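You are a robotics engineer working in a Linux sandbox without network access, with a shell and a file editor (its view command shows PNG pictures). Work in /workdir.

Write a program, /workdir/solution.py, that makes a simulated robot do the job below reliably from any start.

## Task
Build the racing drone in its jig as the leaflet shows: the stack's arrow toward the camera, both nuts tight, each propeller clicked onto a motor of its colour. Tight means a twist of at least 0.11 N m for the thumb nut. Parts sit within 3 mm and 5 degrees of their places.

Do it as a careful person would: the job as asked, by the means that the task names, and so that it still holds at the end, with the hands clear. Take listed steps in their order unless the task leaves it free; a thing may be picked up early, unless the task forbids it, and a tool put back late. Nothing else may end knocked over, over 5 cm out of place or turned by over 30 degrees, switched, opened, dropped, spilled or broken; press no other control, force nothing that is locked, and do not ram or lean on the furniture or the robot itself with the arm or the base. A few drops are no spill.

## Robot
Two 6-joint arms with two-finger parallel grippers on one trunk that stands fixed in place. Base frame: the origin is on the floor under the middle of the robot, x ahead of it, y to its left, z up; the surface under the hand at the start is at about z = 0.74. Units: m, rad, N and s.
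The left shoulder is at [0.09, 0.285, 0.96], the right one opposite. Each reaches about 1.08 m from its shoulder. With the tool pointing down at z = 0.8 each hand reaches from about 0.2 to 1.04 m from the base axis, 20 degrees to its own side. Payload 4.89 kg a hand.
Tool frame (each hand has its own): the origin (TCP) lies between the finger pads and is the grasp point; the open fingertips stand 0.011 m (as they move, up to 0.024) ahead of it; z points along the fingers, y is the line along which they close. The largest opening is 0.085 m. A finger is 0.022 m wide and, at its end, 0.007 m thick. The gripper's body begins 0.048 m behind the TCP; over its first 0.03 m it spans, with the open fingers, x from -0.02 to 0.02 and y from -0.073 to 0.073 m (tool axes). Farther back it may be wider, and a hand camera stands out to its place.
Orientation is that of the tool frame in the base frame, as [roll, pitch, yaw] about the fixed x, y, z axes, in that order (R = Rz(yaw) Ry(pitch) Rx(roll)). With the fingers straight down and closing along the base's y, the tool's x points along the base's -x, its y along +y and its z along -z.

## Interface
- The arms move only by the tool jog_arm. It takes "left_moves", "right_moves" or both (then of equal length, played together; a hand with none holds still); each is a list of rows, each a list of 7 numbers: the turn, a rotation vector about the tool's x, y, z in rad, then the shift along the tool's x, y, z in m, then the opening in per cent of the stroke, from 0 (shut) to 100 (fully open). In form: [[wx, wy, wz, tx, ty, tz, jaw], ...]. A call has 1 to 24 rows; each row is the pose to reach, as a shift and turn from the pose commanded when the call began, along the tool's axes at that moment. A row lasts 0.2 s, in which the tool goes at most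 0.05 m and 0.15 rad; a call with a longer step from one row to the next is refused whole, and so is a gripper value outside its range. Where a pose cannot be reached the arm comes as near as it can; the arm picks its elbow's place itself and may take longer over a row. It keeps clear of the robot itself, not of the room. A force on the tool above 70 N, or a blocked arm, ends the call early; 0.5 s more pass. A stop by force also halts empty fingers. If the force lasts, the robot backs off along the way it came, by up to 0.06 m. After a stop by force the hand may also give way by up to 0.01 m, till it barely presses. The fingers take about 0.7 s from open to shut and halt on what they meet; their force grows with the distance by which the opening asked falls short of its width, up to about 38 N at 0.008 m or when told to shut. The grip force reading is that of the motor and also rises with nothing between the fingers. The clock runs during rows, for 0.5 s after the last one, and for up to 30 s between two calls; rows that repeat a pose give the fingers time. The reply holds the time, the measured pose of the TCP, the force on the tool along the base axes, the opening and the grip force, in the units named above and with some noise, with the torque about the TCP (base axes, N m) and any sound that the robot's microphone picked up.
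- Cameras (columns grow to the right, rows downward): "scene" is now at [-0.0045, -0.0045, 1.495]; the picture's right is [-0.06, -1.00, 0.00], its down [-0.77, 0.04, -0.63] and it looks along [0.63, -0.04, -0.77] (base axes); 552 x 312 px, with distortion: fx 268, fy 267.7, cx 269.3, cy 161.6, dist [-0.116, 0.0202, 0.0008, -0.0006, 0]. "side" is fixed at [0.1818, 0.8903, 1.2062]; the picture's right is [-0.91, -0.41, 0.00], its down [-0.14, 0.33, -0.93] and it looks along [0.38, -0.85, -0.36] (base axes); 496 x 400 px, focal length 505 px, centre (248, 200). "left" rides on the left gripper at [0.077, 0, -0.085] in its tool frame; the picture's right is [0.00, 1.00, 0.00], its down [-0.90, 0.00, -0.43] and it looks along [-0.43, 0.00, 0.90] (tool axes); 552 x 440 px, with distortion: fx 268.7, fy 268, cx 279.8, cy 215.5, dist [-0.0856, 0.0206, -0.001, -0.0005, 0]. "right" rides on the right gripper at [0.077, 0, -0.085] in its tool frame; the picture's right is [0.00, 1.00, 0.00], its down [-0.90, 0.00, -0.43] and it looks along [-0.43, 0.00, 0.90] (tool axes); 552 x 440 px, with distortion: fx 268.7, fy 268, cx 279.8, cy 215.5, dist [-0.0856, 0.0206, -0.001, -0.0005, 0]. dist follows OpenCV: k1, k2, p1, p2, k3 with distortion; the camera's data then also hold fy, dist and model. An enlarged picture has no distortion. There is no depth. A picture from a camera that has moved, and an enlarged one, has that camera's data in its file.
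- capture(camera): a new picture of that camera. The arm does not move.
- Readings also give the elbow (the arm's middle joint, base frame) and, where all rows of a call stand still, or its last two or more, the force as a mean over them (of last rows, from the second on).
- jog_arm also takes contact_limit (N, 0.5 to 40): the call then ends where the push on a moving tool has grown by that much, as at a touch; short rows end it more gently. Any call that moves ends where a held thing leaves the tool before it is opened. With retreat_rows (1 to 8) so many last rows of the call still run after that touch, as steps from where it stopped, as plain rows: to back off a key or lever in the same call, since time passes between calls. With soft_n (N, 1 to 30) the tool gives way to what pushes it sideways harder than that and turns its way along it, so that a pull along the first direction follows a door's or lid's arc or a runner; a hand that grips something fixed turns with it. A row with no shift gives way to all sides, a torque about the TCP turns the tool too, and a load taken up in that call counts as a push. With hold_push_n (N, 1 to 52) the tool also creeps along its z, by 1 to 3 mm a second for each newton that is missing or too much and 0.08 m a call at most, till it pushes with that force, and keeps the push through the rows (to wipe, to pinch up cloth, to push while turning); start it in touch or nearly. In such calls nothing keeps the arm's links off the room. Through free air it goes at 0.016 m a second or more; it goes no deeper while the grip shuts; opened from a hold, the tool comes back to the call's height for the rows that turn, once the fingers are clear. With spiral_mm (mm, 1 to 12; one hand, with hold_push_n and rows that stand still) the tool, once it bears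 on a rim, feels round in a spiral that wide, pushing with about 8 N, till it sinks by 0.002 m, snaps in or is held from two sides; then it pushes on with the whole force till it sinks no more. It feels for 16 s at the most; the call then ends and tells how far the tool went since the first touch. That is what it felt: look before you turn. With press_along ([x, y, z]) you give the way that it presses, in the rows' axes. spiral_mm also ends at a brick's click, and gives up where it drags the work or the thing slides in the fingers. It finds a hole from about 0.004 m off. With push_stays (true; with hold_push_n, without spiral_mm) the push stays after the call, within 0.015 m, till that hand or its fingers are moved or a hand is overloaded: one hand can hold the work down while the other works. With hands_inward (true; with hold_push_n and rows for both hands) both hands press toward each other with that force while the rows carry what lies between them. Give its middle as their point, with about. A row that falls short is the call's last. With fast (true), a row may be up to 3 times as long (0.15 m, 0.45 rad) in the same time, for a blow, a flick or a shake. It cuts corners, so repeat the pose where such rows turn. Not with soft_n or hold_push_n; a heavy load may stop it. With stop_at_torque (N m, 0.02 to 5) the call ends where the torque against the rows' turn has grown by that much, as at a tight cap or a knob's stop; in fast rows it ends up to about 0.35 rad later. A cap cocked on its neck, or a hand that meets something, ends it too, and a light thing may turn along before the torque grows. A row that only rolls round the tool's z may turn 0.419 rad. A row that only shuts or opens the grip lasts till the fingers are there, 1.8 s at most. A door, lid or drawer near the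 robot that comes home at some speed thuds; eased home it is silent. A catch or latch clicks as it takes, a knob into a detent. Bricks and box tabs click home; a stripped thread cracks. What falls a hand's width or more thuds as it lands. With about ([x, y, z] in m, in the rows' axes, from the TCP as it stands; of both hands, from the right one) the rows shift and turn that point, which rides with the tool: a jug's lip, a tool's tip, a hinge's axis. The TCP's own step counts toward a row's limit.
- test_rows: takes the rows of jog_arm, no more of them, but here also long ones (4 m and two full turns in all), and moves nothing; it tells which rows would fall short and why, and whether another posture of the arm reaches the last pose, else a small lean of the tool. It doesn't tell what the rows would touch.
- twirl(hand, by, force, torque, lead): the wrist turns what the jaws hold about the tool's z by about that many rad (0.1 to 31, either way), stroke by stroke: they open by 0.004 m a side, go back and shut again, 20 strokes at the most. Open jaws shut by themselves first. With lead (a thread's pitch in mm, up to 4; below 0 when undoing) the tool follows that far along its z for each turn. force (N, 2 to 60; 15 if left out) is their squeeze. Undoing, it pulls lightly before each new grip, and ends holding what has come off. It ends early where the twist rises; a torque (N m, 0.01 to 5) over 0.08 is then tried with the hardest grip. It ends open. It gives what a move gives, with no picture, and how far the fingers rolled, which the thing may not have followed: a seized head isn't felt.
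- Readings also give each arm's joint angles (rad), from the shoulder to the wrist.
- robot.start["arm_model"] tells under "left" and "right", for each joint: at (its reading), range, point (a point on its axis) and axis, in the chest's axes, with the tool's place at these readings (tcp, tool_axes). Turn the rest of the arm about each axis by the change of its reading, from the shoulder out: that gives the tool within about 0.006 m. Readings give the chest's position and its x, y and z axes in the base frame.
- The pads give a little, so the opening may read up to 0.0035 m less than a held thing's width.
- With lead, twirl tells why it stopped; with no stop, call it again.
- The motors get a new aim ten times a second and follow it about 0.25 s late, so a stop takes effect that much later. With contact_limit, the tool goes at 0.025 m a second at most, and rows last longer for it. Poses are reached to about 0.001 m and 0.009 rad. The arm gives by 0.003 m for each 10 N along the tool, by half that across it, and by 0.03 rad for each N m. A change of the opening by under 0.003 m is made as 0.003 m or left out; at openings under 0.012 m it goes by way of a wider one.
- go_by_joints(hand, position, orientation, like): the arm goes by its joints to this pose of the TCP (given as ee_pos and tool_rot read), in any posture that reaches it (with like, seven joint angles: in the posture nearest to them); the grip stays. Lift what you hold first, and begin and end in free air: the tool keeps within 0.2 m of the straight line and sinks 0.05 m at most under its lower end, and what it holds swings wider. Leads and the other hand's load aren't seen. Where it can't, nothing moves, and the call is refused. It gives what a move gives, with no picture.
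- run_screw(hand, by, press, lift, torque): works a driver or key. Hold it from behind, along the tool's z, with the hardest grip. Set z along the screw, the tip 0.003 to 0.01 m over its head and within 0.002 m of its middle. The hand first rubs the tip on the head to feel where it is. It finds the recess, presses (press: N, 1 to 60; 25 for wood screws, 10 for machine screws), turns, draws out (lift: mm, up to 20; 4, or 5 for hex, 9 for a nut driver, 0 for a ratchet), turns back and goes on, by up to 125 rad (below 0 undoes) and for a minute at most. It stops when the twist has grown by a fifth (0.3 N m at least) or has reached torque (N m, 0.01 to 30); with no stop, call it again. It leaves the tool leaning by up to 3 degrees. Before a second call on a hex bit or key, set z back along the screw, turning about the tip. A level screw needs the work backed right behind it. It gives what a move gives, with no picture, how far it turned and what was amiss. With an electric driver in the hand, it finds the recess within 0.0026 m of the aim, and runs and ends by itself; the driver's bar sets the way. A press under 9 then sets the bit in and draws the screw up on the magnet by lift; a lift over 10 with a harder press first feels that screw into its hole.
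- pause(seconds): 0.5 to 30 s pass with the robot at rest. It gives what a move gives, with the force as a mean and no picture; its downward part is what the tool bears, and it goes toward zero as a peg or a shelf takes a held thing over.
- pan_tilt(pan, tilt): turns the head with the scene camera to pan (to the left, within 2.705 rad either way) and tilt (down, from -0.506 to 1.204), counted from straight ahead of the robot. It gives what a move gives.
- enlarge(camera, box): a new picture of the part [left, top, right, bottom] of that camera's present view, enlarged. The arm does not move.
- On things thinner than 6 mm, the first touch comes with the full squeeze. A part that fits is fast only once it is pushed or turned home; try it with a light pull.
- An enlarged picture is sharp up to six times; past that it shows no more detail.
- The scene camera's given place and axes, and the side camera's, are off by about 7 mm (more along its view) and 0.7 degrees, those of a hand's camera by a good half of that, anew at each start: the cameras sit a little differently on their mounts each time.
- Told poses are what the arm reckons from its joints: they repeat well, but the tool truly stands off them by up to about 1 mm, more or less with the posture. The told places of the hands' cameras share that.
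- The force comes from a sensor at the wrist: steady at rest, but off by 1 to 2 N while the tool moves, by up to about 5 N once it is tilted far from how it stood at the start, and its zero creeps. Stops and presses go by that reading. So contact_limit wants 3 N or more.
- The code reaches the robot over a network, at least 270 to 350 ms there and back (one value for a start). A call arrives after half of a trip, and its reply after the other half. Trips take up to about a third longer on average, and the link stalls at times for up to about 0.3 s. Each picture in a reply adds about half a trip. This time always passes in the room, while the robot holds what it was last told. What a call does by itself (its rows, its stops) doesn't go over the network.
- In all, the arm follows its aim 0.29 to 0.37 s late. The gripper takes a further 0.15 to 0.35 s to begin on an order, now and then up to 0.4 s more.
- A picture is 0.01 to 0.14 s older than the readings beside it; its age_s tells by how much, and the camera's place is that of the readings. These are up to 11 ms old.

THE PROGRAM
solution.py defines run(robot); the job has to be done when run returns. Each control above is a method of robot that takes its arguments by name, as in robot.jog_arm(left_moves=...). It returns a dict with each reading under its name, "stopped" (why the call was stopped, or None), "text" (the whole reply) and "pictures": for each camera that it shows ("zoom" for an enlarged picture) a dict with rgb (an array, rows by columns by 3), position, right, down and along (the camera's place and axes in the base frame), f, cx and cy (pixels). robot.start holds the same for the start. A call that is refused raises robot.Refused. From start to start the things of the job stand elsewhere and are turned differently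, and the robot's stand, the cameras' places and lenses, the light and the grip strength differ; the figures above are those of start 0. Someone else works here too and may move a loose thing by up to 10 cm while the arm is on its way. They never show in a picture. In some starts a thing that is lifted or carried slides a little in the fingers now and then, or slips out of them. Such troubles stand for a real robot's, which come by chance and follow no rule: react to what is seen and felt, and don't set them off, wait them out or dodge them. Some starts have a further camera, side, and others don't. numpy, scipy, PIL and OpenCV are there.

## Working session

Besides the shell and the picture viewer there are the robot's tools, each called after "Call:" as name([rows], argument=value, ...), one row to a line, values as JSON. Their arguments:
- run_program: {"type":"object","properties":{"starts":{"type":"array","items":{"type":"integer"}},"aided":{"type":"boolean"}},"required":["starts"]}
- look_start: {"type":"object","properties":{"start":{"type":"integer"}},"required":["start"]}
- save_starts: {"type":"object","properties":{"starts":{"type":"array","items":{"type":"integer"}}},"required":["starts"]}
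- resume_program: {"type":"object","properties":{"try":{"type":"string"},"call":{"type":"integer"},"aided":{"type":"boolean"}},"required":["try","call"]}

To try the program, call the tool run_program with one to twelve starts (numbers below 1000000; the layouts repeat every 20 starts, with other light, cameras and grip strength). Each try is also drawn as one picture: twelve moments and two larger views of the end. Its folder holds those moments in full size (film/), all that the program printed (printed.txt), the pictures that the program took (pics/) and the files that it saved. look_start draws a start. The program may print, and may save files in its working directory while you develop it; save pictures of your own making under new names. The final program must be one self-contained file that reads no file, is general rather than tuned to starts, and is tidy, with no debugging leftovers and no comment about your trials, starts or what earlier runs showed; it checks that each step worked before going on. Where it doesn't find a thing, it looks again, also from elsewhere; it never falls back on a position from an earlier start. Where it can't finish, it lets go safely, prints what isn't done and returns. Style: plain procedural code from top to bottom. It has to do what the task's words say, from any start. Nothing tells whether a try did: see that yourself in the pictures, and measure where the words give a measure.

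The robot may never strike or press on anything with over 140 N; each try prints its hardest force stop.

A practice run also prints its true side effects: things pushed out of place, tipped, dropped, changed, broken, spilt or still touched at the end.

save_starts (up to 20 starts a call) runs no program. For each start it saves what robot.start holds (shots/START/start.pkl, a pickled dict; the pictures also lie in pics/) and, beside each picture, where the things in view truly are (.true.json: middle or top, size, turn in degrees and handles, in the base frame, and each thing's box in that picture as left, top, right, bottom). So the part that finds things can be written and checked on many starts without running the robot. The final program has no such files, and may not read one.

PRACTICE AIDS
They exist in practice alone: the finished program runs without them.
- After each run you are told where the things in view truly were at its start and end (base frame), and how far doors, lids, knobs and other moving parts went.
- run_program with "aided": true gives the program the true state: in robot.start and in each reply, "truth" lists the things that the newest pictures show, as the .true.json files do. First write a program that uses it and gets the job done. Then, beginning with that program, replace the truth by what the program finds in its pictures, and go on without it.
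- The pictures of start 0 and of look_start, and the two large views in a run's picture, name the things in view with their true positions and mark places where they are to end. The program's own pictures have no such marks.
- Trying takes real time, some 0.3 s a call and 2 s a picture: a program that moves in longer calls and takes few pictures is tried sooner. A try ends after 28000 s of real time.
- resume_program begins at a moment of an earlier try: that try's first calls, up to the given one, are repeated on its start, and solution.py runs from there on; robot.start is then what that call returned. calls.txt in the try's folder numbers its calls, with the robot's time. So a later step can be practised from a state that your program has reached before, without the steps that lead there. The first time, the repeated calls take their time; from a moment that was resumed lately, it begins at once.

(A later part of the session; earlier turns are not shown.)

View /tmp/m0.png

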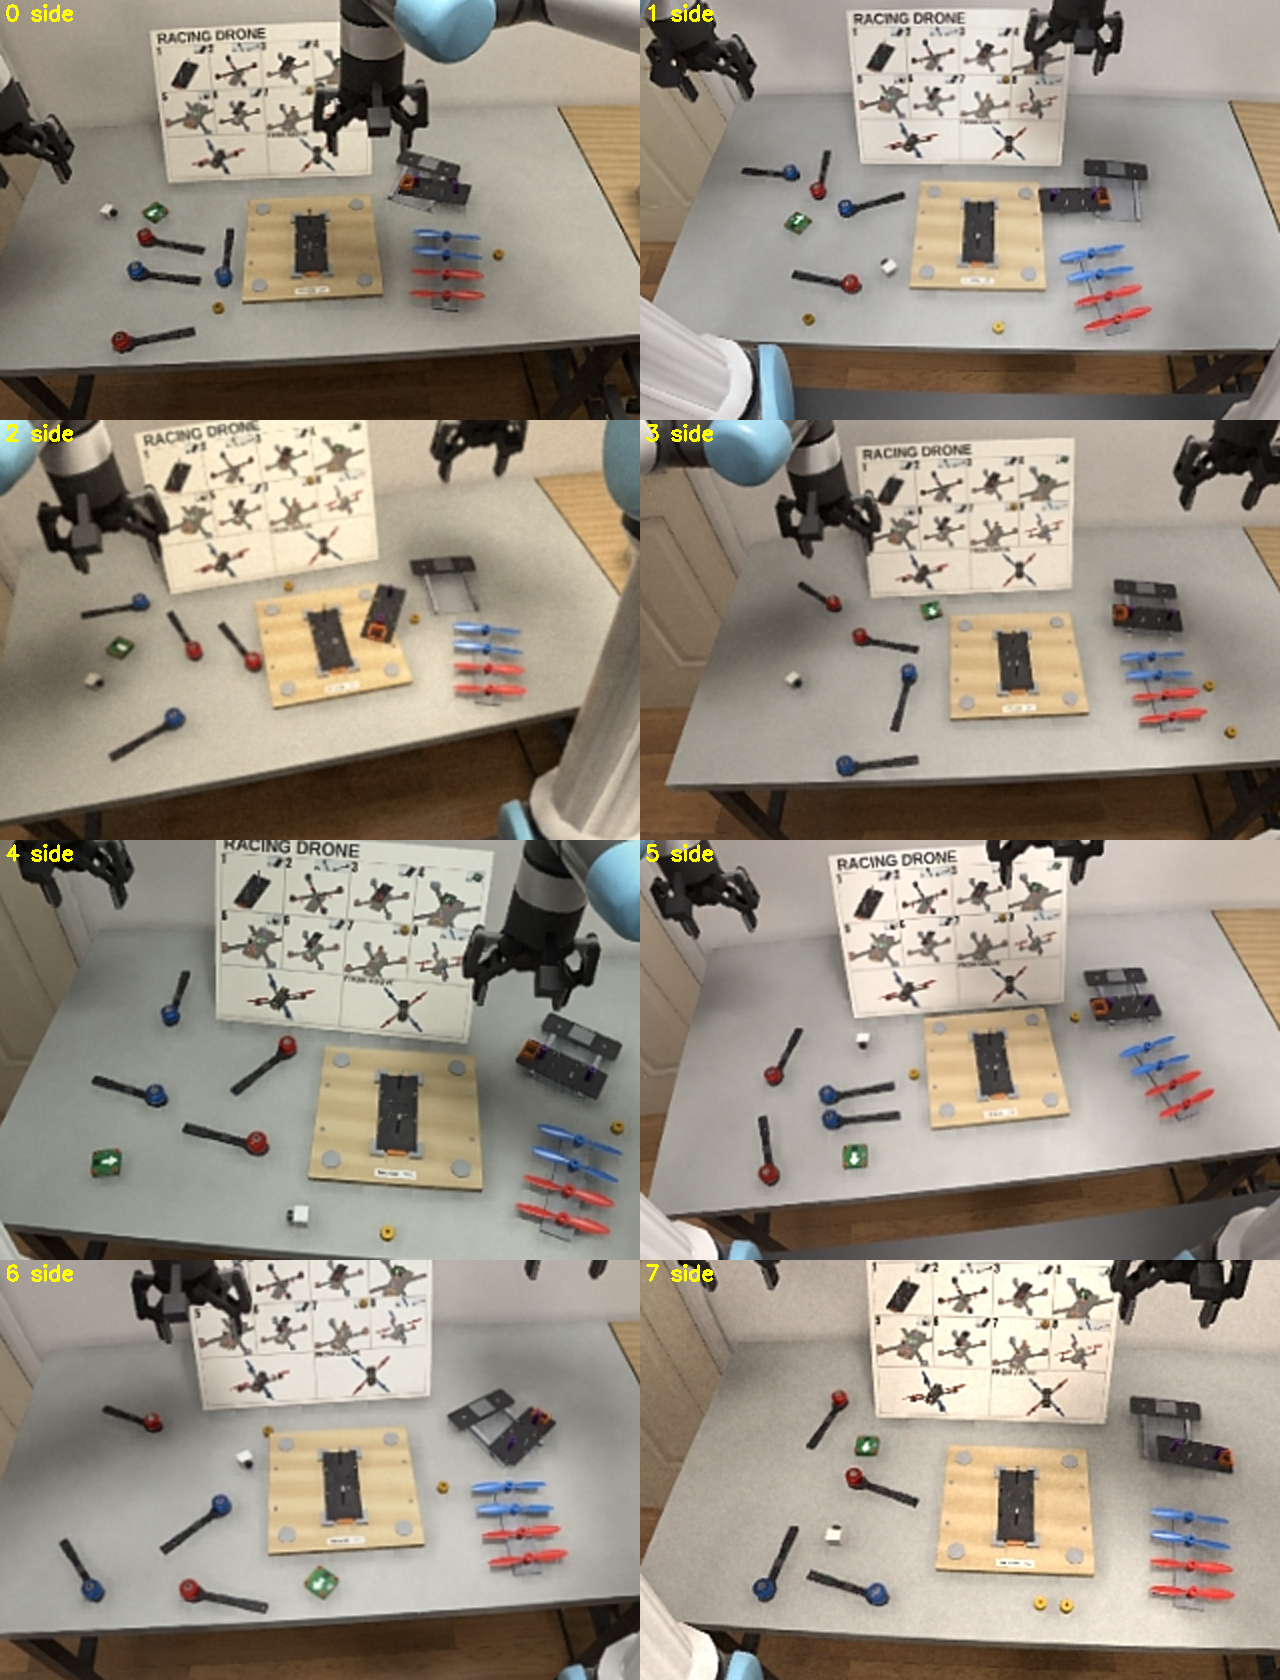

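View /tmp/m1.png

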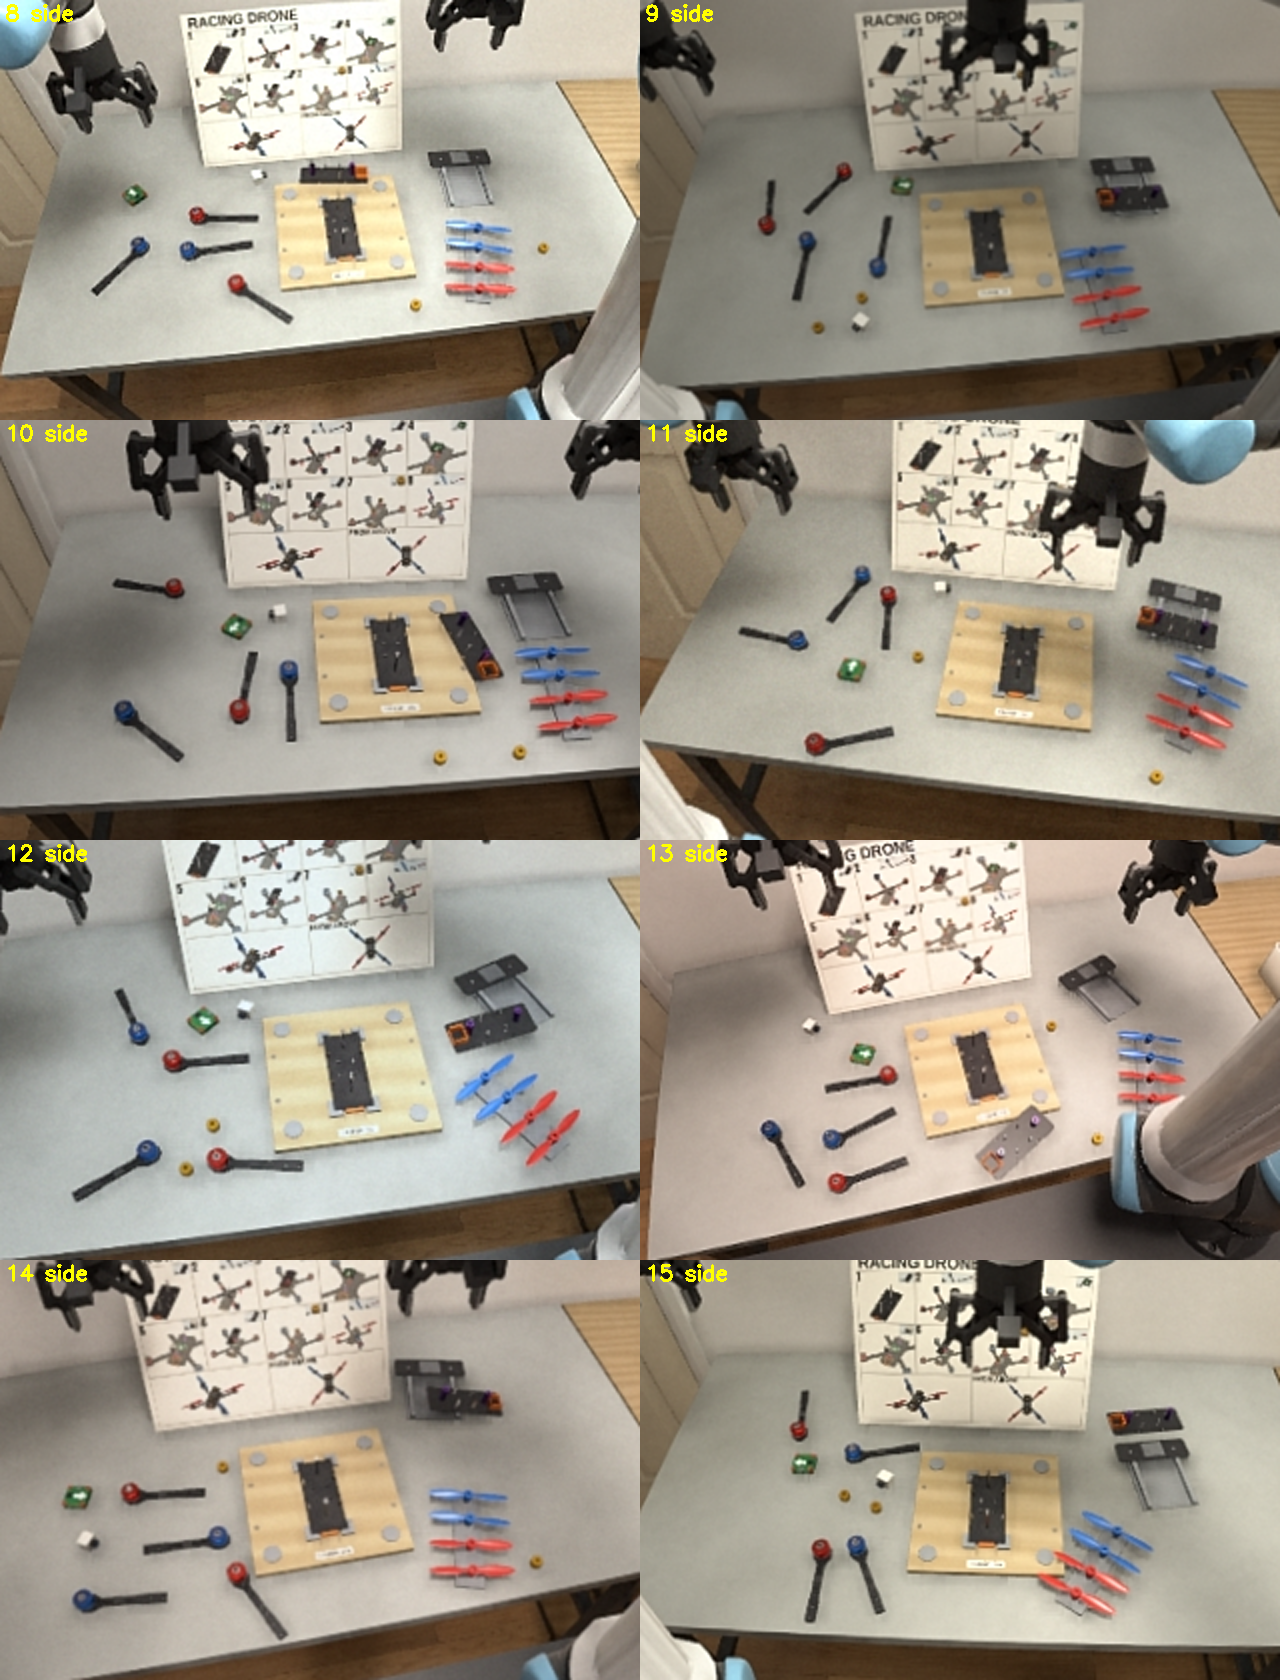

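View /tmp/m2.png

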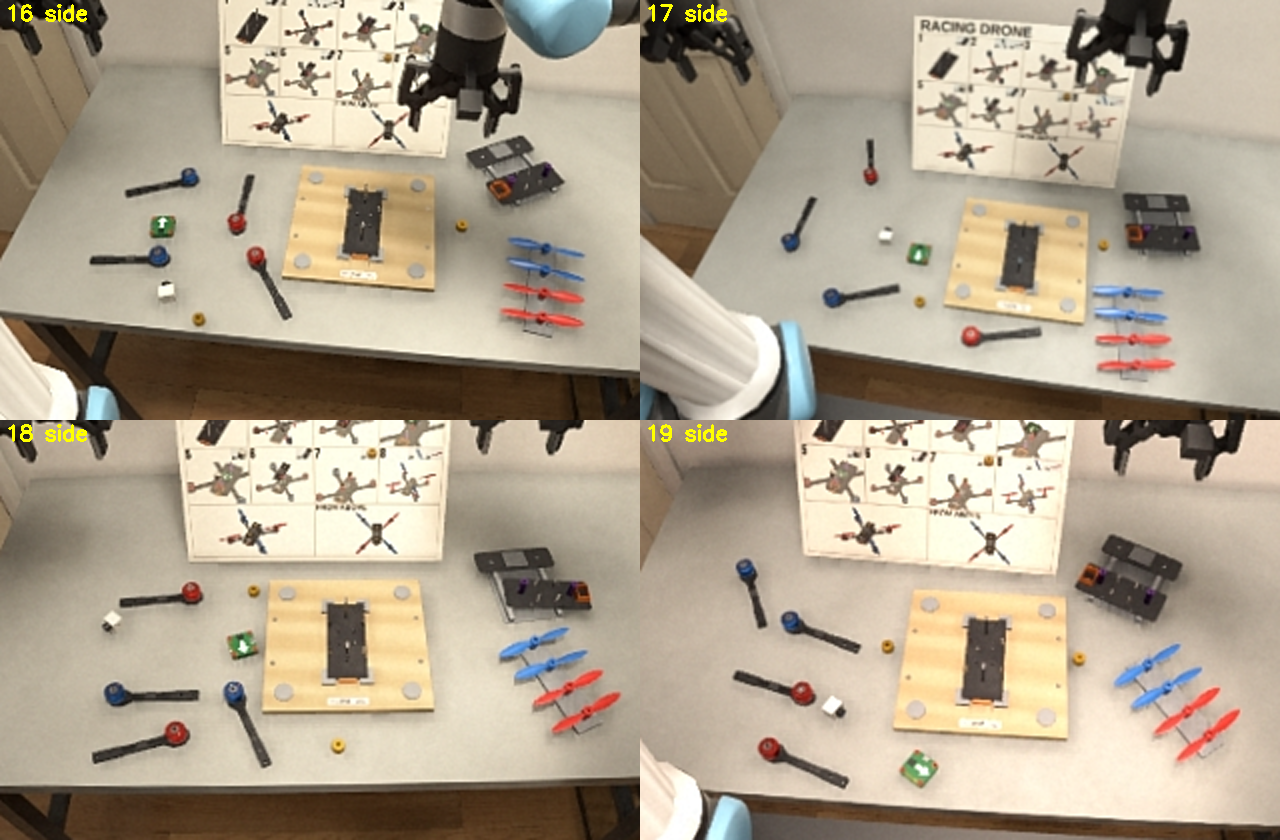

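```bash
cd /workdir; cat > solution.py <<'E'
import numpy as np, pickle
from PIL import Image
def run(robot):
    print([m for m in dir(robot) if not m.startswith('_')])
    boxes={'l_all':[190,38,305,125],'l1':[190,44,250,86],'l2':[245,42,305,84],'l3':[192,75,252,122],'l4':[245,72,305,118],
      'jig':[230,120,315,190],'rack':[305,110,355,150]}
    for n,b in boxes.items():
        r=robot.enlarge(camera='scene',box=b)
        p=r['pictures']['zoom']
        print(n,r['t'],p['rgb'].shape,{k:v for k,v in p.items() if k!='rgb'})
        Image.fromarray(p['rgb']).save(f'z_{n}.png')
    print(r['text']); print(r.keys())
E
```

```text
(no output)
```

Call:
run_program(starts=[8], aided=true)

```text
start 8: the program crashed; ended at 1 s after 1 calls; force stops 0; side effects: none; picture: runs/002_start8/film.png
truly, at the start (base frame, m): red motor arm middle [0.391, 0.072, 0.756], turned 49.0 degrees; blue motor arm middle [0.49, 0.327, 0.756], turned -42.0 degrees; red motor arm middle [0.581, 0.136, 0.756], turned 83.0 degrees; blue motor arm middle [0.509, 0.148, 0.756], turned 94.0 degrees; mid plate middle [0.663, -0.087, 0.763], turned -8.0 degrees; top plate middle [0.675, -0.355, 0.754], turned 178.0 degrees; flight stack middle [0.661, 0.32, 0.746], turned 130.0 degrees; flight camera middle [0.673, 0.064, 0.751], turned 12.0 degrees; red racing propeller middle [0.362, -0.307, 0.761], turned 79.0 degrees; blue racing propeller middle [0.447, -0.329, 0.761], turned 72.0 degrees; red racing propeller middle [0.404, -0.318, 0.761], turned 77.0 degrees; blue racing propeller middle [0.489, -0.34, 0.761], turned 75.0 degrees; thumb nut middle [0.35, -0.192, 0.746], turned -38.0 degrees; thumb nut middle [0.437, -0.457, 0.746], turned -142.0 degrees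; plate rest middle [0.628, -0.353, 0.746], turned -92.0 degrees; propeller stand middle [0.425, -0.323, 0.751], turned -105.0 degrees
truly, at the end (base frame, m): red motor arm middle [0.391, 0.072, 0.756], turned 49.0 degrees; blue motor arm middle [0.49, 0.327, 0.756], turned -42.0 degrees; red motor arm middle [0.581, 0.136, 0.756], turned 83.0 degrees; blue motor arm middle [0.509, 0.148, 0.756], turned 94.0 degrees; mid plate middle [0.663, -0.087, 0.763], turned -8.0 degrees; top plate middle [0.675, -0.355, 0.754], turned 178.0 degrees; flight stack middle [0.661, 0.32, 0.746], turned 130.0 degrees; flight camera middle [0.673, 0.064, 0.751], turned 12.0 degrees; red racing propeller middle [0.362, -0.307, 0.761], turned 79.0 degrees; blue racing propeller middle [0.447, -0.329, 0.761], turned 72.0 degrees; red racing propeller middle [0.404, -0.318, 0.761], turned 77.0 degrees; blue racing propeller middle [0.489, -0.34, 0.761], turned 75.0 degrees; thumb nut middle [0.35, -0.192, 0.746], turned -38.0 degrees; thumb nut middle [0.437, -0.457, 0.746], turned -142.0 degrees; plate rest middle [0.628, -0.353, 0.746], turned -92.0 degrees; propeller stand middle [0.425, -0.323, 0.751], turned -105.0 degrees
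['Refused', 'start']
Traceback (most recent call last):
  File "solution.py", line 10, in run
    print(n,r['t'],p['rgb'].shape,{k:v for k,v in p.items() if k!='rgb'})
            ~^^^^^
KeyError: 't'
```

```bash
cd /workdir; sed -i "s/print(n,r\['t'\],/print(n,/" solution.py; ls -R runs/002_start8 | head -30
```

```text
runs/002_start8:
calls.txt
film
film.png
pics
printed.txt
solution.py

runs/002_start8/film:
00_0s.png
01_0s.png
02_0s.png
03_0s.png
04_0s.png
05_0s.png
06_1s.png
07_1s.png
08_1s.png
09_1s.png
10_1s.png
11_1s.png

runs/002_start8/pics:
000_left.json
000_left.png
000_right.json
000_right.png
000_scene.json
000_scene.png
000_side.json
```

Call:
run_program(starts=[8], aided=true)

```text
start 8: the program ran to its end; ended at 5 s after 7 calls; force stops 0; side effects: none; picture: runs/003_start8/film.png
truly, at the start (base frame, m): red motor arm middle [0.391, 0.072, 0.756], turned 49.0 degrees; blue motor arm middle [0.49, 0.327, 0.756], turned -42.0 degrees; red motor arm middle [0.581, 0.136, 0.756], turned 83.0 degrees; blue motor arm middle [0.509, 0.148, 0.756], turned 94.0 degrees; mid plate middle [0.663, -0.087, 0.763], turned -8.0 degrees; top plate middle [0.675, -0.355, 0.754], turned 178.0 degrees; flight stack middle [0.661, 0.32, 0.746], turned 130.0 degrees; flight camera middle [0.673, 0.064, 0.751], turned 12.0 degrees; red racing propeller middle [0.362, -0.307, 0.761], turned 79.0 degrees; blue racing propeller middle [0.447, -0.329, 0.761], turned 72.0 degrees; red racing propeller middle [0.404, -0.318, 0.761], turned 77.0 degrees; blue racing propeller middle [0.489, -0.34, 0.761], turned 75.0 degrees; thumb nut middle [0.35, -0.192, 0.746], turned -38.0 degrees; thumb nut middle [0.437, -0.457, 0.746], turned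 -142.0 degrees; plate rest middle [0.628, -0.353, 0.746], turned -92.0 degrees; propeller stand middle [0.425, -0.323, 0.751], turned -105.0 degrees
truly, at the end (base frame, m): red motor arm middle [0.391, 0.072, 0.756], turned 49.0 degrees; blue motor arm middle [0.49, 0.327, 0.756], turned -42.0 degrees; red motor arm middle [0.581, 0.136, 0.756], turned 83.0 degrees; blue motor arm middle [0.509, 0.148, 0.756], turned 94.0 degrees; mid plate middle [0.663, -0.087, 0.763], turned -8.0 degrees; top plate middle [0.675, -0.355, 0.754], turned 178.0 degrees; flight stack middle [0.661, 0.32, 0.746], turned 130.0 degrees; flight camera middle [0.673, 0.064, 0.751], turned 12.0 degrees; red racing propeller middle [0.362, -0.307, 0.761], turned 79.0 degrees; blue racing propeller middle [0.447, -0.329, 0.761], turned 72.0 degrees; red racing propeller middle [0.404, -0.318, 0.761], turned 77.0 degrees; blue racing propeller middle [0.489, -0.34, 0.761], turned 75.0 degrees; thumb nut middle [0.35, -0.192, 0.746], turned -38.0 degrees; thumb nut middle [0.437, -0.457, 0.746], turned -142.0 degrees; plate rest middle [0.628, -0.353, 0.746], turned -92.0 degrees; propeller stand middle [0.425, -0.323, 0.751], turned -105.0 degrees
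['Refused', 'start']
l_all (315, 552, 3) {'position': array([-0.0105, -0.0095,  1.4882]), 'right': array([-0.1245, -0.9922,  0.    ]), 'down': array([-0.8186,  0.1027, -0.5651]), 'along': array([ 0.5607, -0.0703, -0.825 ]), 'f': 829.5, 'cx': 353.6, 'cy': 439.4, 'age_s': 0.043}
l1 (315, 552, 3) {'position': array([-0.0105, -0.0095,  1.4882]), 'right': array([-0.1244, -0.9922,  0.    ]), 'down': array([-0.8186,  0.1027, -0.5651]), 'along': array([ 0.5607, -0.0703, -0.825 ]), 'f': 1666.3, 'cx': 624.2, 'cy': 837.0, 'age_s': 0.031}
l2 (315, 552, 3) {'position': array([-0.0105, -0.0095,  1.4882]), 'right': array([-0.1245, -0.9922,  0.    ]), 'down': array([-0.8186,  0.1027, -0.5651]), 'along': array([ 0.5607, -0.0703, -0.825 ]), 'f': 1707.0, 'cx': 234.3, 'cy': 864.5, 'age_s': 0.027}
l3 (315, 552, 3) {'position': array([-0.0105, -0.0095,  1.4882]), 'right': array([-0.1244, -0.9922,  0.    ]), 'down': array([-0.8186,  0.1027, -0.5651]), 'along': array([ 0.5607, -0.0703, -0.825 ]), 'f': 1558.1, 'cx': 584.6, 'cy': 568.3, 'age_s': 0.036}
l4 (315, 552, 3) {'position': array([-0.0105, -0.0095,  1.4882]), 'right': array([-0.1244, -0.9922,  0.    ]), 'down': array([-0.8186,  0.1027, -0.5651]), 'along': array([ 0.5607, -0.0703, -0.825 ]), 'f': 1610.4, 'cx': 237.3, 'cy': 603.2, 'age_s': 0.052}
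jig (315, 552, 3) {'position': array([-0.0105, -0.0095,  1.4882]), 'right': array([-0.1244, -0.9922,  0.    ]), 'down': array([-0.8186,  0.1027, -0.5651]), 'along': array([ 0.5607, -0.0703, -0.825 ]), 'f': 1088.0, 'cx': 261.2, 'cy': 187.0, 'age_s': 0.04}
rack (315, 552, 3) {'position': array([-0.0105, -0.0095,  1.4882]), 'right': array([-0.1244, -0.9922,  0.    ]), 'down': array([-0.8186,  0.1027, -0.5651]), 'along': array([ 0.5607, -0.0703, -0.825 ]), 'f': 1864.4, 'cx': -194.7, 'cy': 403.0, 'age_s': 0.023}
7.63 times; it has an f, cx and cy of its own
dict_keys(['stopped', 'text', '7.63 times; it has an f, cx and cy of its own', 'truth', 'pictures'])
```

```bash
cd /workdir; ls runs/003_start8 . ; cd runs/003_start8; python3 -c "
from PIL import Image
import numpy as np,glob
f=lambda n: np.array(Image.open(glob.glob(f'**/z_{n}.png',recursive=True)[0]).resize((828,472),Image.LANCZOS))
Image.fromarray(np.vstack([np.hstack([f('l1'),f('l2')]),np.hstack([f('l3'),f('l4')]),np.hstack([f('jig'),f('rack')])])).save('/tmp/a.png')"
```

```text
.:
pics
runs
shots
solution.py
start0

runs/003_start8:
calls.txt
film
film.png
pics
printed.txt
solution.py
z_jig.png
z_l1.png
z_l2.png
z_l3.png
z_l4.png
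z_l_all.png
z_rack.png
```

View /tmp/a.png

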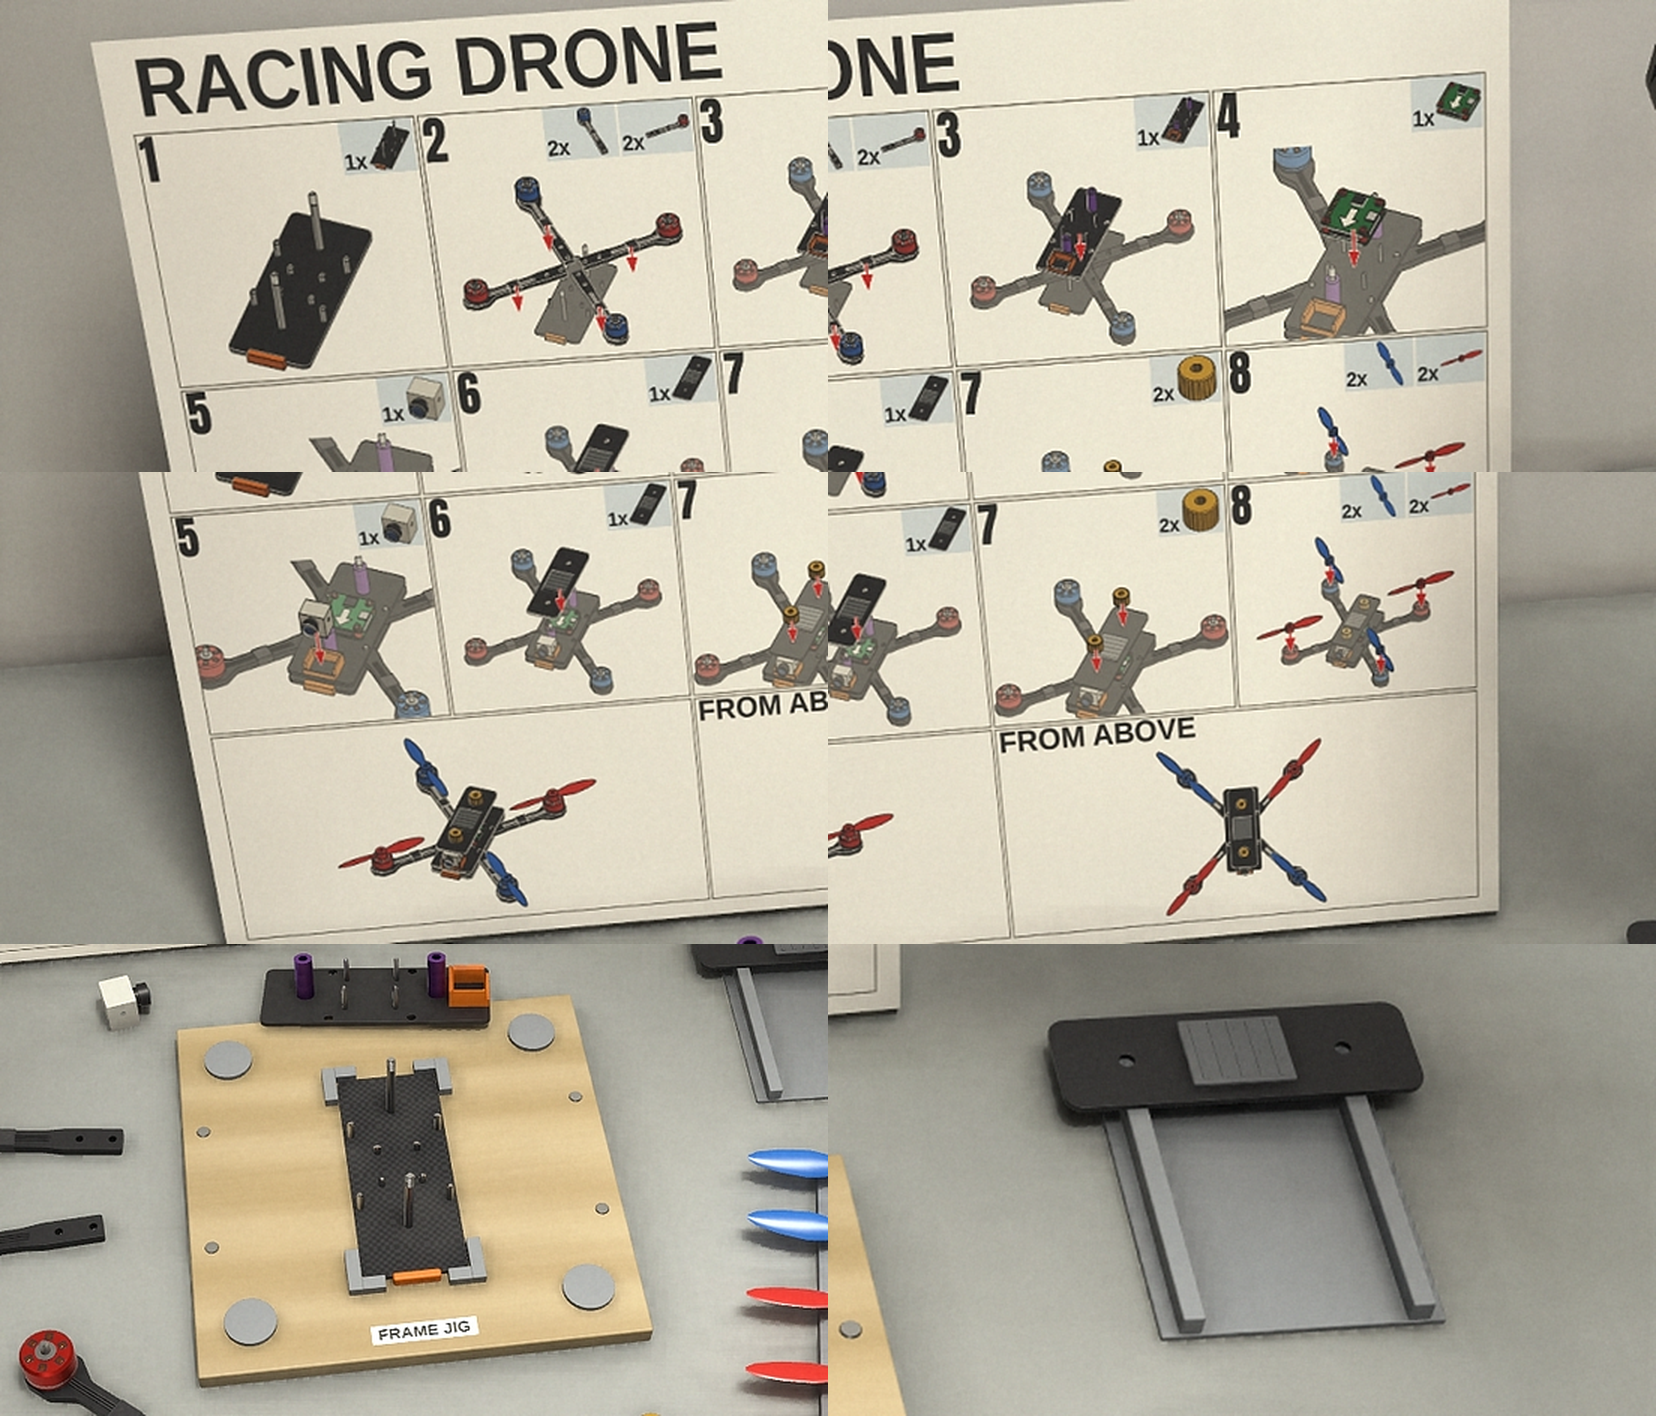

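```bash
mkdir -p /workdir/dev; cd /workdir/dev; cat > lib0.py <<'E'
import numpy as np, pickle, time, cv2
from PIL import Image
from scipy.spatial.transform import Rotation as Rot
np.set_printoptions(precision=4,suppress=True,linewidth=160)
def Rz(a): return Rot.from_euler('z',a).as_matrix()
DOWN=np.diag([-1.,1,-1])
class B:
    def __init__(s,robot):
        s.r=robot; s.last=robot.start
        s.cmd={h:s.meas(h) for h in('left','right')}
        s.jaw={h:100 for h in('left','right')}
        s.log=[]
    def meas(s,h):
        return np.array(s.last[h+'_ee_pos']),Rot.from_euler('xyz',s.last[h+'_tool_rot']).as_matrix()
    def move(s,h,p=None,R=None,jaw=None,step=0.045,hold=0,**kw):
        p0,R0=s.cmd[h]
        p=p0 if p is None else np.array(p,float); R=R0 if R is None else R
        if jaw is not None: s.jaw[h]=jaw
        d=R0.T@(p-p0); w=Rot.from_matrix(R0.T@R).as_rotvec()
        n=int(max(1,np.ceil(np.linalg.norm(d)/step),np.ceil(np.linalg.norm(w)/0.14)))
        if n+hold>24:
            s.move(h,(p0+p)/2,R0@Rot.from_rotvec(w/2).as_matrix(),step=step,**kw); return s.move(h,p,R,step=step,hold=hold,**kw)
        rows=[[*(w*k/n),*(d*k/n),s.jaw[h]] for k in list(range(1,n+1))+[n]*hold]
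        rows=[[float(x) for x in r] for r in rows]
        t=time.time()
        r=s.r.jog_arm(**{h+'_moves':rows},**kw); s.last=r
        s.cmd[h]=(p,R)
        pm,Rm=s.meas(h)
        print(f"t={r['t']:.1f} {h} n={n} to {p} err {(pm-p)*1e3} rot {Rot.from_matrix(Rm@R.T).as_rotvec()*1e3} F {r[h+'_ft_force']} open {r[h+'_opening']} g {r[h+'_gripper_force']} stop {r['stopped']} pics {list(r.get('pictures',{}))} real {time.time()-t:.1f}")
        if r['stopped']: s.cmd[h]=s.meas(h)
        return r
    def shot(s,h,name,box=None):
        t=time.time()
        r=s.r.capture(camera=h) if box is None else s.r.enlarge(camera=h,box=[float(x) for x in box])
        p=r['pictures']['zoom' if box is not None else h]
        Image.fromarray(p['rgb']).save(name+'.png')
        s.log.append(dict(name=name,cam=h,pic=p,box=box,meas={k:s.meas(k) for k in('left','right')},truth=r.get('truth')))
        print('  shot',name,p['position'],p['f'],p['cx'],p['cy'],f'real {time.time()-t:.1f}')
        return p
    def box(s,h,X,zoom):
        c=s.r.start['pictures'][h]
        p,R=s.meas(h); 
        x=R.T@(np.array(X)-p)-[0.077,0,-0.085]
        a=0.4452
        u=x[1]; v=-np.cos(a)*x[0]-np.sin(a)*x[2]; w=-np.sin(a)*x[0]+np.cos(a)*x[2]
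        u/=w; v/=w; r2=u*u+v*v; k=1+c['dist'][0]*r2+c['dist'][1]*r2*r2
        u=c['cx']+c['f']*u*k; v=c['cy']+c['fy']*v*k
        return [u-276/zoom,v-220/zoom,u+276/zoom,v+220/zoom]
    def dump(s): pickle.dump(s.log,open('log.pkl','wb'))
def find(truth,name):
    th=truth['things'] if isinstance(truth,dict) else truth
    return [t for t in th if t['name']==name]
E
cat > e1.py <<'E'
def run(robot):
    b=B(robot)
    T=robot.start['truth']; print(type(T), str(T)[:1500])
    bp=np.array([0.621,0.015,0.756])
    b.move('right',[0.55,-0.25,1.0],DOWN)
    print(b.last['text']); print(b.last.keys())
    def look(h,X,name,dist=0.13,yaw=0,zooms=(2,),tilt=0.4452):
        R=Rz(yaw)@DOWN@Rot.from_euler('y',tilt).as_matrix()
        al=R@np.array([-np.sin(0.4452),0,np.cos(0.4452)])
        p=np.array(X)-al*dist-R@[0.077,0,-0.085]
        b.move(h,p,R)
        for z in zooms:
            b.shot(h,f'{name}_{z}',None if z==1 else b.box(h,X,z))
    look('left',bp,'bp',0.25,zooms=(1,2,3.5))
    look('left',[0.572,0.277,0.745],'arm',0.2,zooms=(2.5,))
    look('left',[0.731,0.32,0.745],'stack',0.17,zooms=(5,))
    look('left',[0.731,0.41,0.75],'cam',0.17,zooms=(5,))
    look('left',[0.499,0.175,0.75],'nut',0.17,zooms=(6,))
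    look('right',[0.748,-0.232,0.76],'mid',0.22,zooms=(2.5,))
    look('right',[0.556,-0.221,0.76],'props',0.22,zooms=(1.8,6))
    b.dump()
E
cat lib0.py e1.py > ../solution.py
```

```text
(no output)
```

Call:
run_program(starts=[0], aided=true)

```text
start 0: the program ran to its end; ended at 24 s after 18 calls; force stops 0; side effects: none; picture: runs/004_start0/film.png
truly, at the start (base frame, m): red motor arm middle [0.447, 0.276, 0.756], turned 100.0 degrees; blue motor arm middle [0.572, 0.277, 0.756], turned 79.0 degrees; red motor arm middle [0.647, 0.276, 0.756], turned 74.0 degrees; blue motor arm middle [0.612, 0.168, 0.756], turned 179.0 degrees; mid plate middle [0.748, -0.232, 0.766], turned 155.0 degrees; top plate middle [0.823, -0.233, 0.754], turned 152.0 degrees; flight stack middle [0.731, 0.32, 0.746], turned -130.0 degrees; flight camera middle [0.731, 0.41, 0.751], turned -21.0 degrees; red racing propeller middle [0.491, -0.209, 0.761], turned 84.0 degrees; blue racing propeller middle [0.578, -0.224, 0.761], turned 77.0 degrees; red racing propeller middle [0.535, -0.217, 0.761], turned 82.0 degrees; blue racing propeller middle [0.621, -0.232, 0.761], turned 80.0 degrees; thumb nut middle [0.499, 0.175, 0.746], turned -96.0 degrees; thumb nut middle [0.581, -0.322, 0.746], turned -139.0 degrees; bottom plate middle [0.621, 0.015, 0.776], turned -90.0 degrees; propeller stand middle [0.556, -0.221, 0.751], turned -100.0 degrees
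truly, at the end (base frame, m): red motor arm middle [0.447, 0.276, 0.756], turned 100.0 degrees; blue motor arm middle [0.572, 0.277, 0.756], turned 79.0 degrees; red motor arm middle [0.653, 0.329, 0.756], turned 75.0 degrees; blue motor arm middle [0.612, 0.168, 0.756], turned 179.0 degrees; mid plate middle [0.748, -0.232, 0.766], turned 155.0 degrees; top plate middle [0.823, -0.233, 0.754], turned 152.0 degrees; flight stack middle [0.731, 0.32, 0.746], turned -130.0 degrees; flight camera middle [0.731, 0.41, 0.751], turned -21.0 degrees; red racing propeller middle [0.491, -0.209, 0.761], turned 84.0 degrees; blue racing propeller middle [0.578, -0.224, 0.761], turned 77.0 degrees; red racing propeller middle [0.535, -0.217, 0.761], turned 82.0 degrees; blue racing propeller middle [0.621, -0.232, 0.761], turned 80.0 degrees; thumb nut middle [0.499, 0.175, 0.746], turned -96.0 degrees; thumb nut middle [0.581, -0.322, 0.746], turned -139.0 degrees; propeller stand middle [0.556, -0.221, 0.751], turned -100.0 degrees; bottom plate middle [0.621, 0.015, 0.776], turned -90.0 degrees
 -0.4111, 1.3839]
right joints allow a turn about the tool's z of: [2.967, -3.142]
chest position: [-0.0001, -0.0001, 0.9599]
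chest axes: [[1.0, -0.0001, 0.0], [0.0001, 1.0, 0.0001], [0.0, -0.0001, 1.0]]
head pan, tilt: [-0.056, 0.883]
dict_keys(['stopped', 'text', 't', 'left_ee_pos', 'left_tool_rot', 'left_ft_force', 'left_moment', 'left_opening', 'left_gripper_force', 'left_joint angles', 'left_elbow', 'right_ee_pos', 'right_tool_rot', 'right_ft_force', 'right_moment', 'right_opening', 'right_gripper_force', 'right_joint angles', 'right_elbow', "right joints allow a turn about the tool's z of", 'chest position', 'chest axes', 'head pan, tilt', 'truth', 'pictures'])
t=4.7 left n=10 to [0.6539 0.015  0.8961] err [-0.4901 -0.7     0.3737] rot [ 3.2425 -0.2026 -3.1395] F [-0.4, 0.1, 0.3] open 0.0852 g 0.1 stop None pics [] real 5.6
  shot bp_1 [0.6207 0.0141 1.006 ] 268.7 279.8 215.5 real 1.9
  shot bp_2 [0.6208 0.0144 1.0061] 517.7 275.2 219.9 real 2.7
  shot bp_3.5 [0.6207 0.0144 1.0061] 928.6 275.3 219.5 real 2.2
t=9.2 left n=7 to [0.6049 0.277  0.8351] err [-0.0901 -0.8     0.0737] rot [-1.4399 -2.1989 -0.9084] F [0.2, -0.4, 0.3] open 0.0852 g 0.1 stop None pics [] real 5.3
  shot arm_2.5 [0.5722 0.276  0.9447] 655.7 272.6 221.3 real 1.6
t=11.8 left n=4 to [0.7639 0.32   0.8051] err [ 0.4099 -0.3    -0.4263] rot [ 0.3673 -0.2007 -3.768 ] F [0.7, -0.3, 0.1] open 0.0852 g 0.1 stop None pics [] real 5.6
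  shot stack_5 [0.7314 0.3192 0.9144] 1335.1 274.8 224.7 real 2.4
t=14.1 left n=3 to [0.7639 0.41   0.8101] err [ 0.5099 -0.2     0.5737] rot [-0.5369 -2.1996 -1.338 ] F [0.1, -0.1, 0.6] open 0.0852 g 0.1 stop None pics [] real 3.5
  shot cam_5 [0.7316 0.4094 0.92  ] 1335.1 274.3 226.3 real 1.6
t=17.4 left n=8 to [0.5319 0.175  0.8101] err [-0.1901 -0.5     0.6737] rot [ 3.2424 -3.2026 -3.1346] F [0.2, -0.3, 0.9] open 0.0852 g 0.1 stop None pics [] real 5.9
  shot nut_6 [0.4991 0.1741 0.9205] 1604.4 274.0 221.3 real 2.3
t=20.3 right n=6 to [ 0.7809 -0.232   0.8701] err [-0.1901  0.     -1.0263] rot [-4.1442  3.7967  3.5783] F [0.1, -0.6, -0.5] open 0.0852 g 0.0 stop None pics [] real 4.4
  shot mid_2.5 [ 0.7481 -0.2321  0.9794] 655.5 273.8 219.3 real 1.7
t=23.0 right n=5 to [ 0.5889 -0.221   0.8701] err [-0.5901 -0.1    -0.4263] rot [-5.0476 -0.204   4.0006] F [0.3, -0.7, 0.1] open 0.0852 g 0.0 stop None pics [] real 4.5
  shot props_1.8 [ 0.5553 -0.221   0.9797] 462.2 273.7 219.6 real 2.0
  shot props_6 [ 0.5554 -0.221   0.9797] 1604.4 269.7 217.0 real 1.9
```

```bash
cd /workdir; cat > dev/mont.py <<'E'
import sys,numpy as np,cv2
from PIL import Image
def mont(files,out,cols=3,scale=1.0,label=True):
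    ims=[]
    for f in files:
        im=np.array(Image.open(f).convert('RGB')) if isinstance(f,str) else f
        if scale!=1: im=cv2.resize(im,None,fx=scale,fy=scale,interpolation=cv2.INTER_CUBIC if scale>1 else cv2.INTER_AREA)
        if label and isinstance(f,str): cv2.putText(im,f.split('/')[-1][:-4],(4,16),0,0.5,(255,255,0),1)
        ims.append(im)
    H=max(i.shape[0] for i in ims);W=max(i.shape[1] for i in ims)
    rows=(len(ims)+cols-1)//cols
    M=np.zeros((rows*H,min(cols,len(ims))*W,3),np.uint8)
    for k,i in enumerate(ims): M[k//cols*H:k//cols*H+i.shape[0],k%cols*W:k%cols*W+i.shape[1]]=i
    Image.fromarray(M).save(out)
if __name__=='__main__':
    mont(sys.argv[4:],sys.argv[1],int(sys.argv[2]),float(sys.argv[3]))
E
cd runs/004_start0; head -c 3500 printed.txt; python3 ../../dev/mont.py /tmp/a.png 3 1 bp_1.png bp_2.png bp_3.5.png arm_2.5.png stack_5.png cam_5.png nut_6.png mid_2.5.png props_1.8.png
```

```text
<class 'list'> [{'name': 'red motor arm', 'centre': [0.447, 0.276, 0.756], 'size': [0.132, 0.029, 0.033], 'yaw': 100.0, 'tilt': 0, 'foot_top_z': [0.74, 0.773]}, {'name': 'blue motor arm', 'centre': [0.572, 0.277, 0.756], 'size': [0.132, 0.029, 0.033], 'yaw': 79.0, 'tilt': 0, 'foot_top_z': [0.74, 0.773]}, {'name': 'red motor arm', 'centre': [0.647, 0.276, 0.756], 'size': [0.132, 0.029, 0.033], 'yaw': 74.0, 'tilt': 0, 'foot_top_z': [0.74, 0.773]}, {'name': 'blue motor arm', 'centre': [0.612, 0.168, 0.756], 'size': [0.132, 0.029, 0.033], 'yaw': 179.0, 'tilt': 0, 'foot_top_z': [0.74, 0.773]}, {'name': 'mid plate', 'centre': [0.748, -0.232, 0.766], 'size': [0.058, 0.138, 0.029], 'yaw': 155.0, 'tilt': 7, 'foot_top_z': [0.743, 0.79]}, {'name': 'top plate', 'centre': [0.823, -0.233, 0.754], 'size': [0.044, 0.132, 0.005], 'yaw': 152.0, 'tilt': 0, 'foot_top_z':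 [0.752, 0.757]}, {'name': 'flight stack', 'centre': [0.731, 0.32, 0.746], 'size': [0.039, 0.039, 0.012], 'yaw': -130.0, 'tilt': 0, 'foot_top_z': [0.74, 0.751]}, {'name': 'flight camera', 'centre': [0.731, 0.41, 0.751], 'size': [0.022, 0.028, 0.022], 'yaw': -21.0, 'tilt': 0, 'foot_top_z': [0.74, 0.762]}, {'name': 'red racing propeller', 'centre': [0.491, -0.209, 0.761], 'size': [0.127, 0.015, 0.01], 'yaw': 84.0, 'tilt': 0, 'foot_top_z': [0.756, 0.766]}, {'name': 'blue racing propeller', 'centre': [0.578, -0.224, 0.761], 'size': [0.127, 0.015, 0.01], 'yaw': 77.0, 'tilt': 0, 'foot_top_z': [0.756, 0.766]}, {'name': 'red racing propeller', 'centre'
t=1.7 right n=4 to [ 0.55 -0.25  1.  ] err [-0.1 -0.1  0.5] rot [5.5927 0.0045 1.5926] F [0.2, 0.5, -0.4] open 0.0852 g 0.0 stop None pics [] real 3.7
t: 1.7
left_ee_pos: [0.5543, 0.3939, 1.0142]
left_tool_rot: [3.141, 0.001, -3.14]
left_ft_force: [0.4, -0.2, 0.1]
left_moment: [0.01, 0.06, 0.0]
left_opening: 0.0852
left_gripper_force: 0.0
left_joint angles: [-0.222, 0.014, 0.0, 1.892, 1.908, 1.569, -0.222]
left_elbow: [0.0671, 0.4139, 1.3849]
right_ee_pos: [0.5499, -0.2501, 1.0005]
right_tool_rot: [3.136, 0.0, -3.14]
right_ft_force: [0.2, 0.5, -0.4]
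right_moment: [-0.07, 0.04, 0.01]
right_opening: 0.0852
right_gripper_force: 0.0
right_joint angles: [0.072, 0.082, 0.0, 1.857, 1.939, 1.567, 0.07]
right_elbow: [0.094, -0.4111, 1.3839]
right joints allow a turn about the tool's z of: [2.967, -3.142]
chest position: [-0.0001, -0.0001, 0.9599]
chest axes: [[1.0, -0.0001, 0.0], [0.0001, 1.0, 0.0001], [0.0, -0.0001, 1.0]]
head pan, tilt: [-0.056, 0.883]
dict_keys(['stopped', 'text', 't', 'left_ee_pos', 'left_tool_rot', 'left_ft_force', 'left_moment', 'left_opening', 'left_gripper_force', 'left_joint angles', 'left_elbow', 'right_ee_pos', 'right_tool_rot', 'right_ft_force', 'right_moment', 'right_opening', 'right_gripper_force', 'right_joint angles', 'right_elbow', "right joints allow a turn about the tool's z of", 'chest position', 'chest axes', 'head pan, tilt', 'truth', 'pictures'])
t=4.7 left n=10 to [0.6539 0.015  0.8961] err [-0.4901 -0.7     0.3737] rot [ 3.2425 -0.2026 -3.1395] F [-0.4, 0.1, 0.3] open 0.0852 g 0.1 stop None pics [] real 5.6
  shot bp_1 [0.6207 0.0141 1.006 ] 268.7 279.8 215.5 real 1.9
  shot bp_2 [0.6208 0.0144 1.0061] 517.7 275.2 219.9 real 2.7
  shot bp_3.5 [0.6207 0.0144 1.0061] 928.6 275.3 219.5 real 2.2
t=9.2 left n=7 to [0.6049 0.277  0.8351] err [-0.0901 -0.8     0.0737] rot [-1.4399 -2.1989 -0.9084] F [0.2, -0.4, 0.3] open 0.0852 g 0.1 stop None pics [] real 5.3
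  shot arm_2.5 [0.5722 0.276  0.9447] 655.7 272.6 221.3 real 1.6
```

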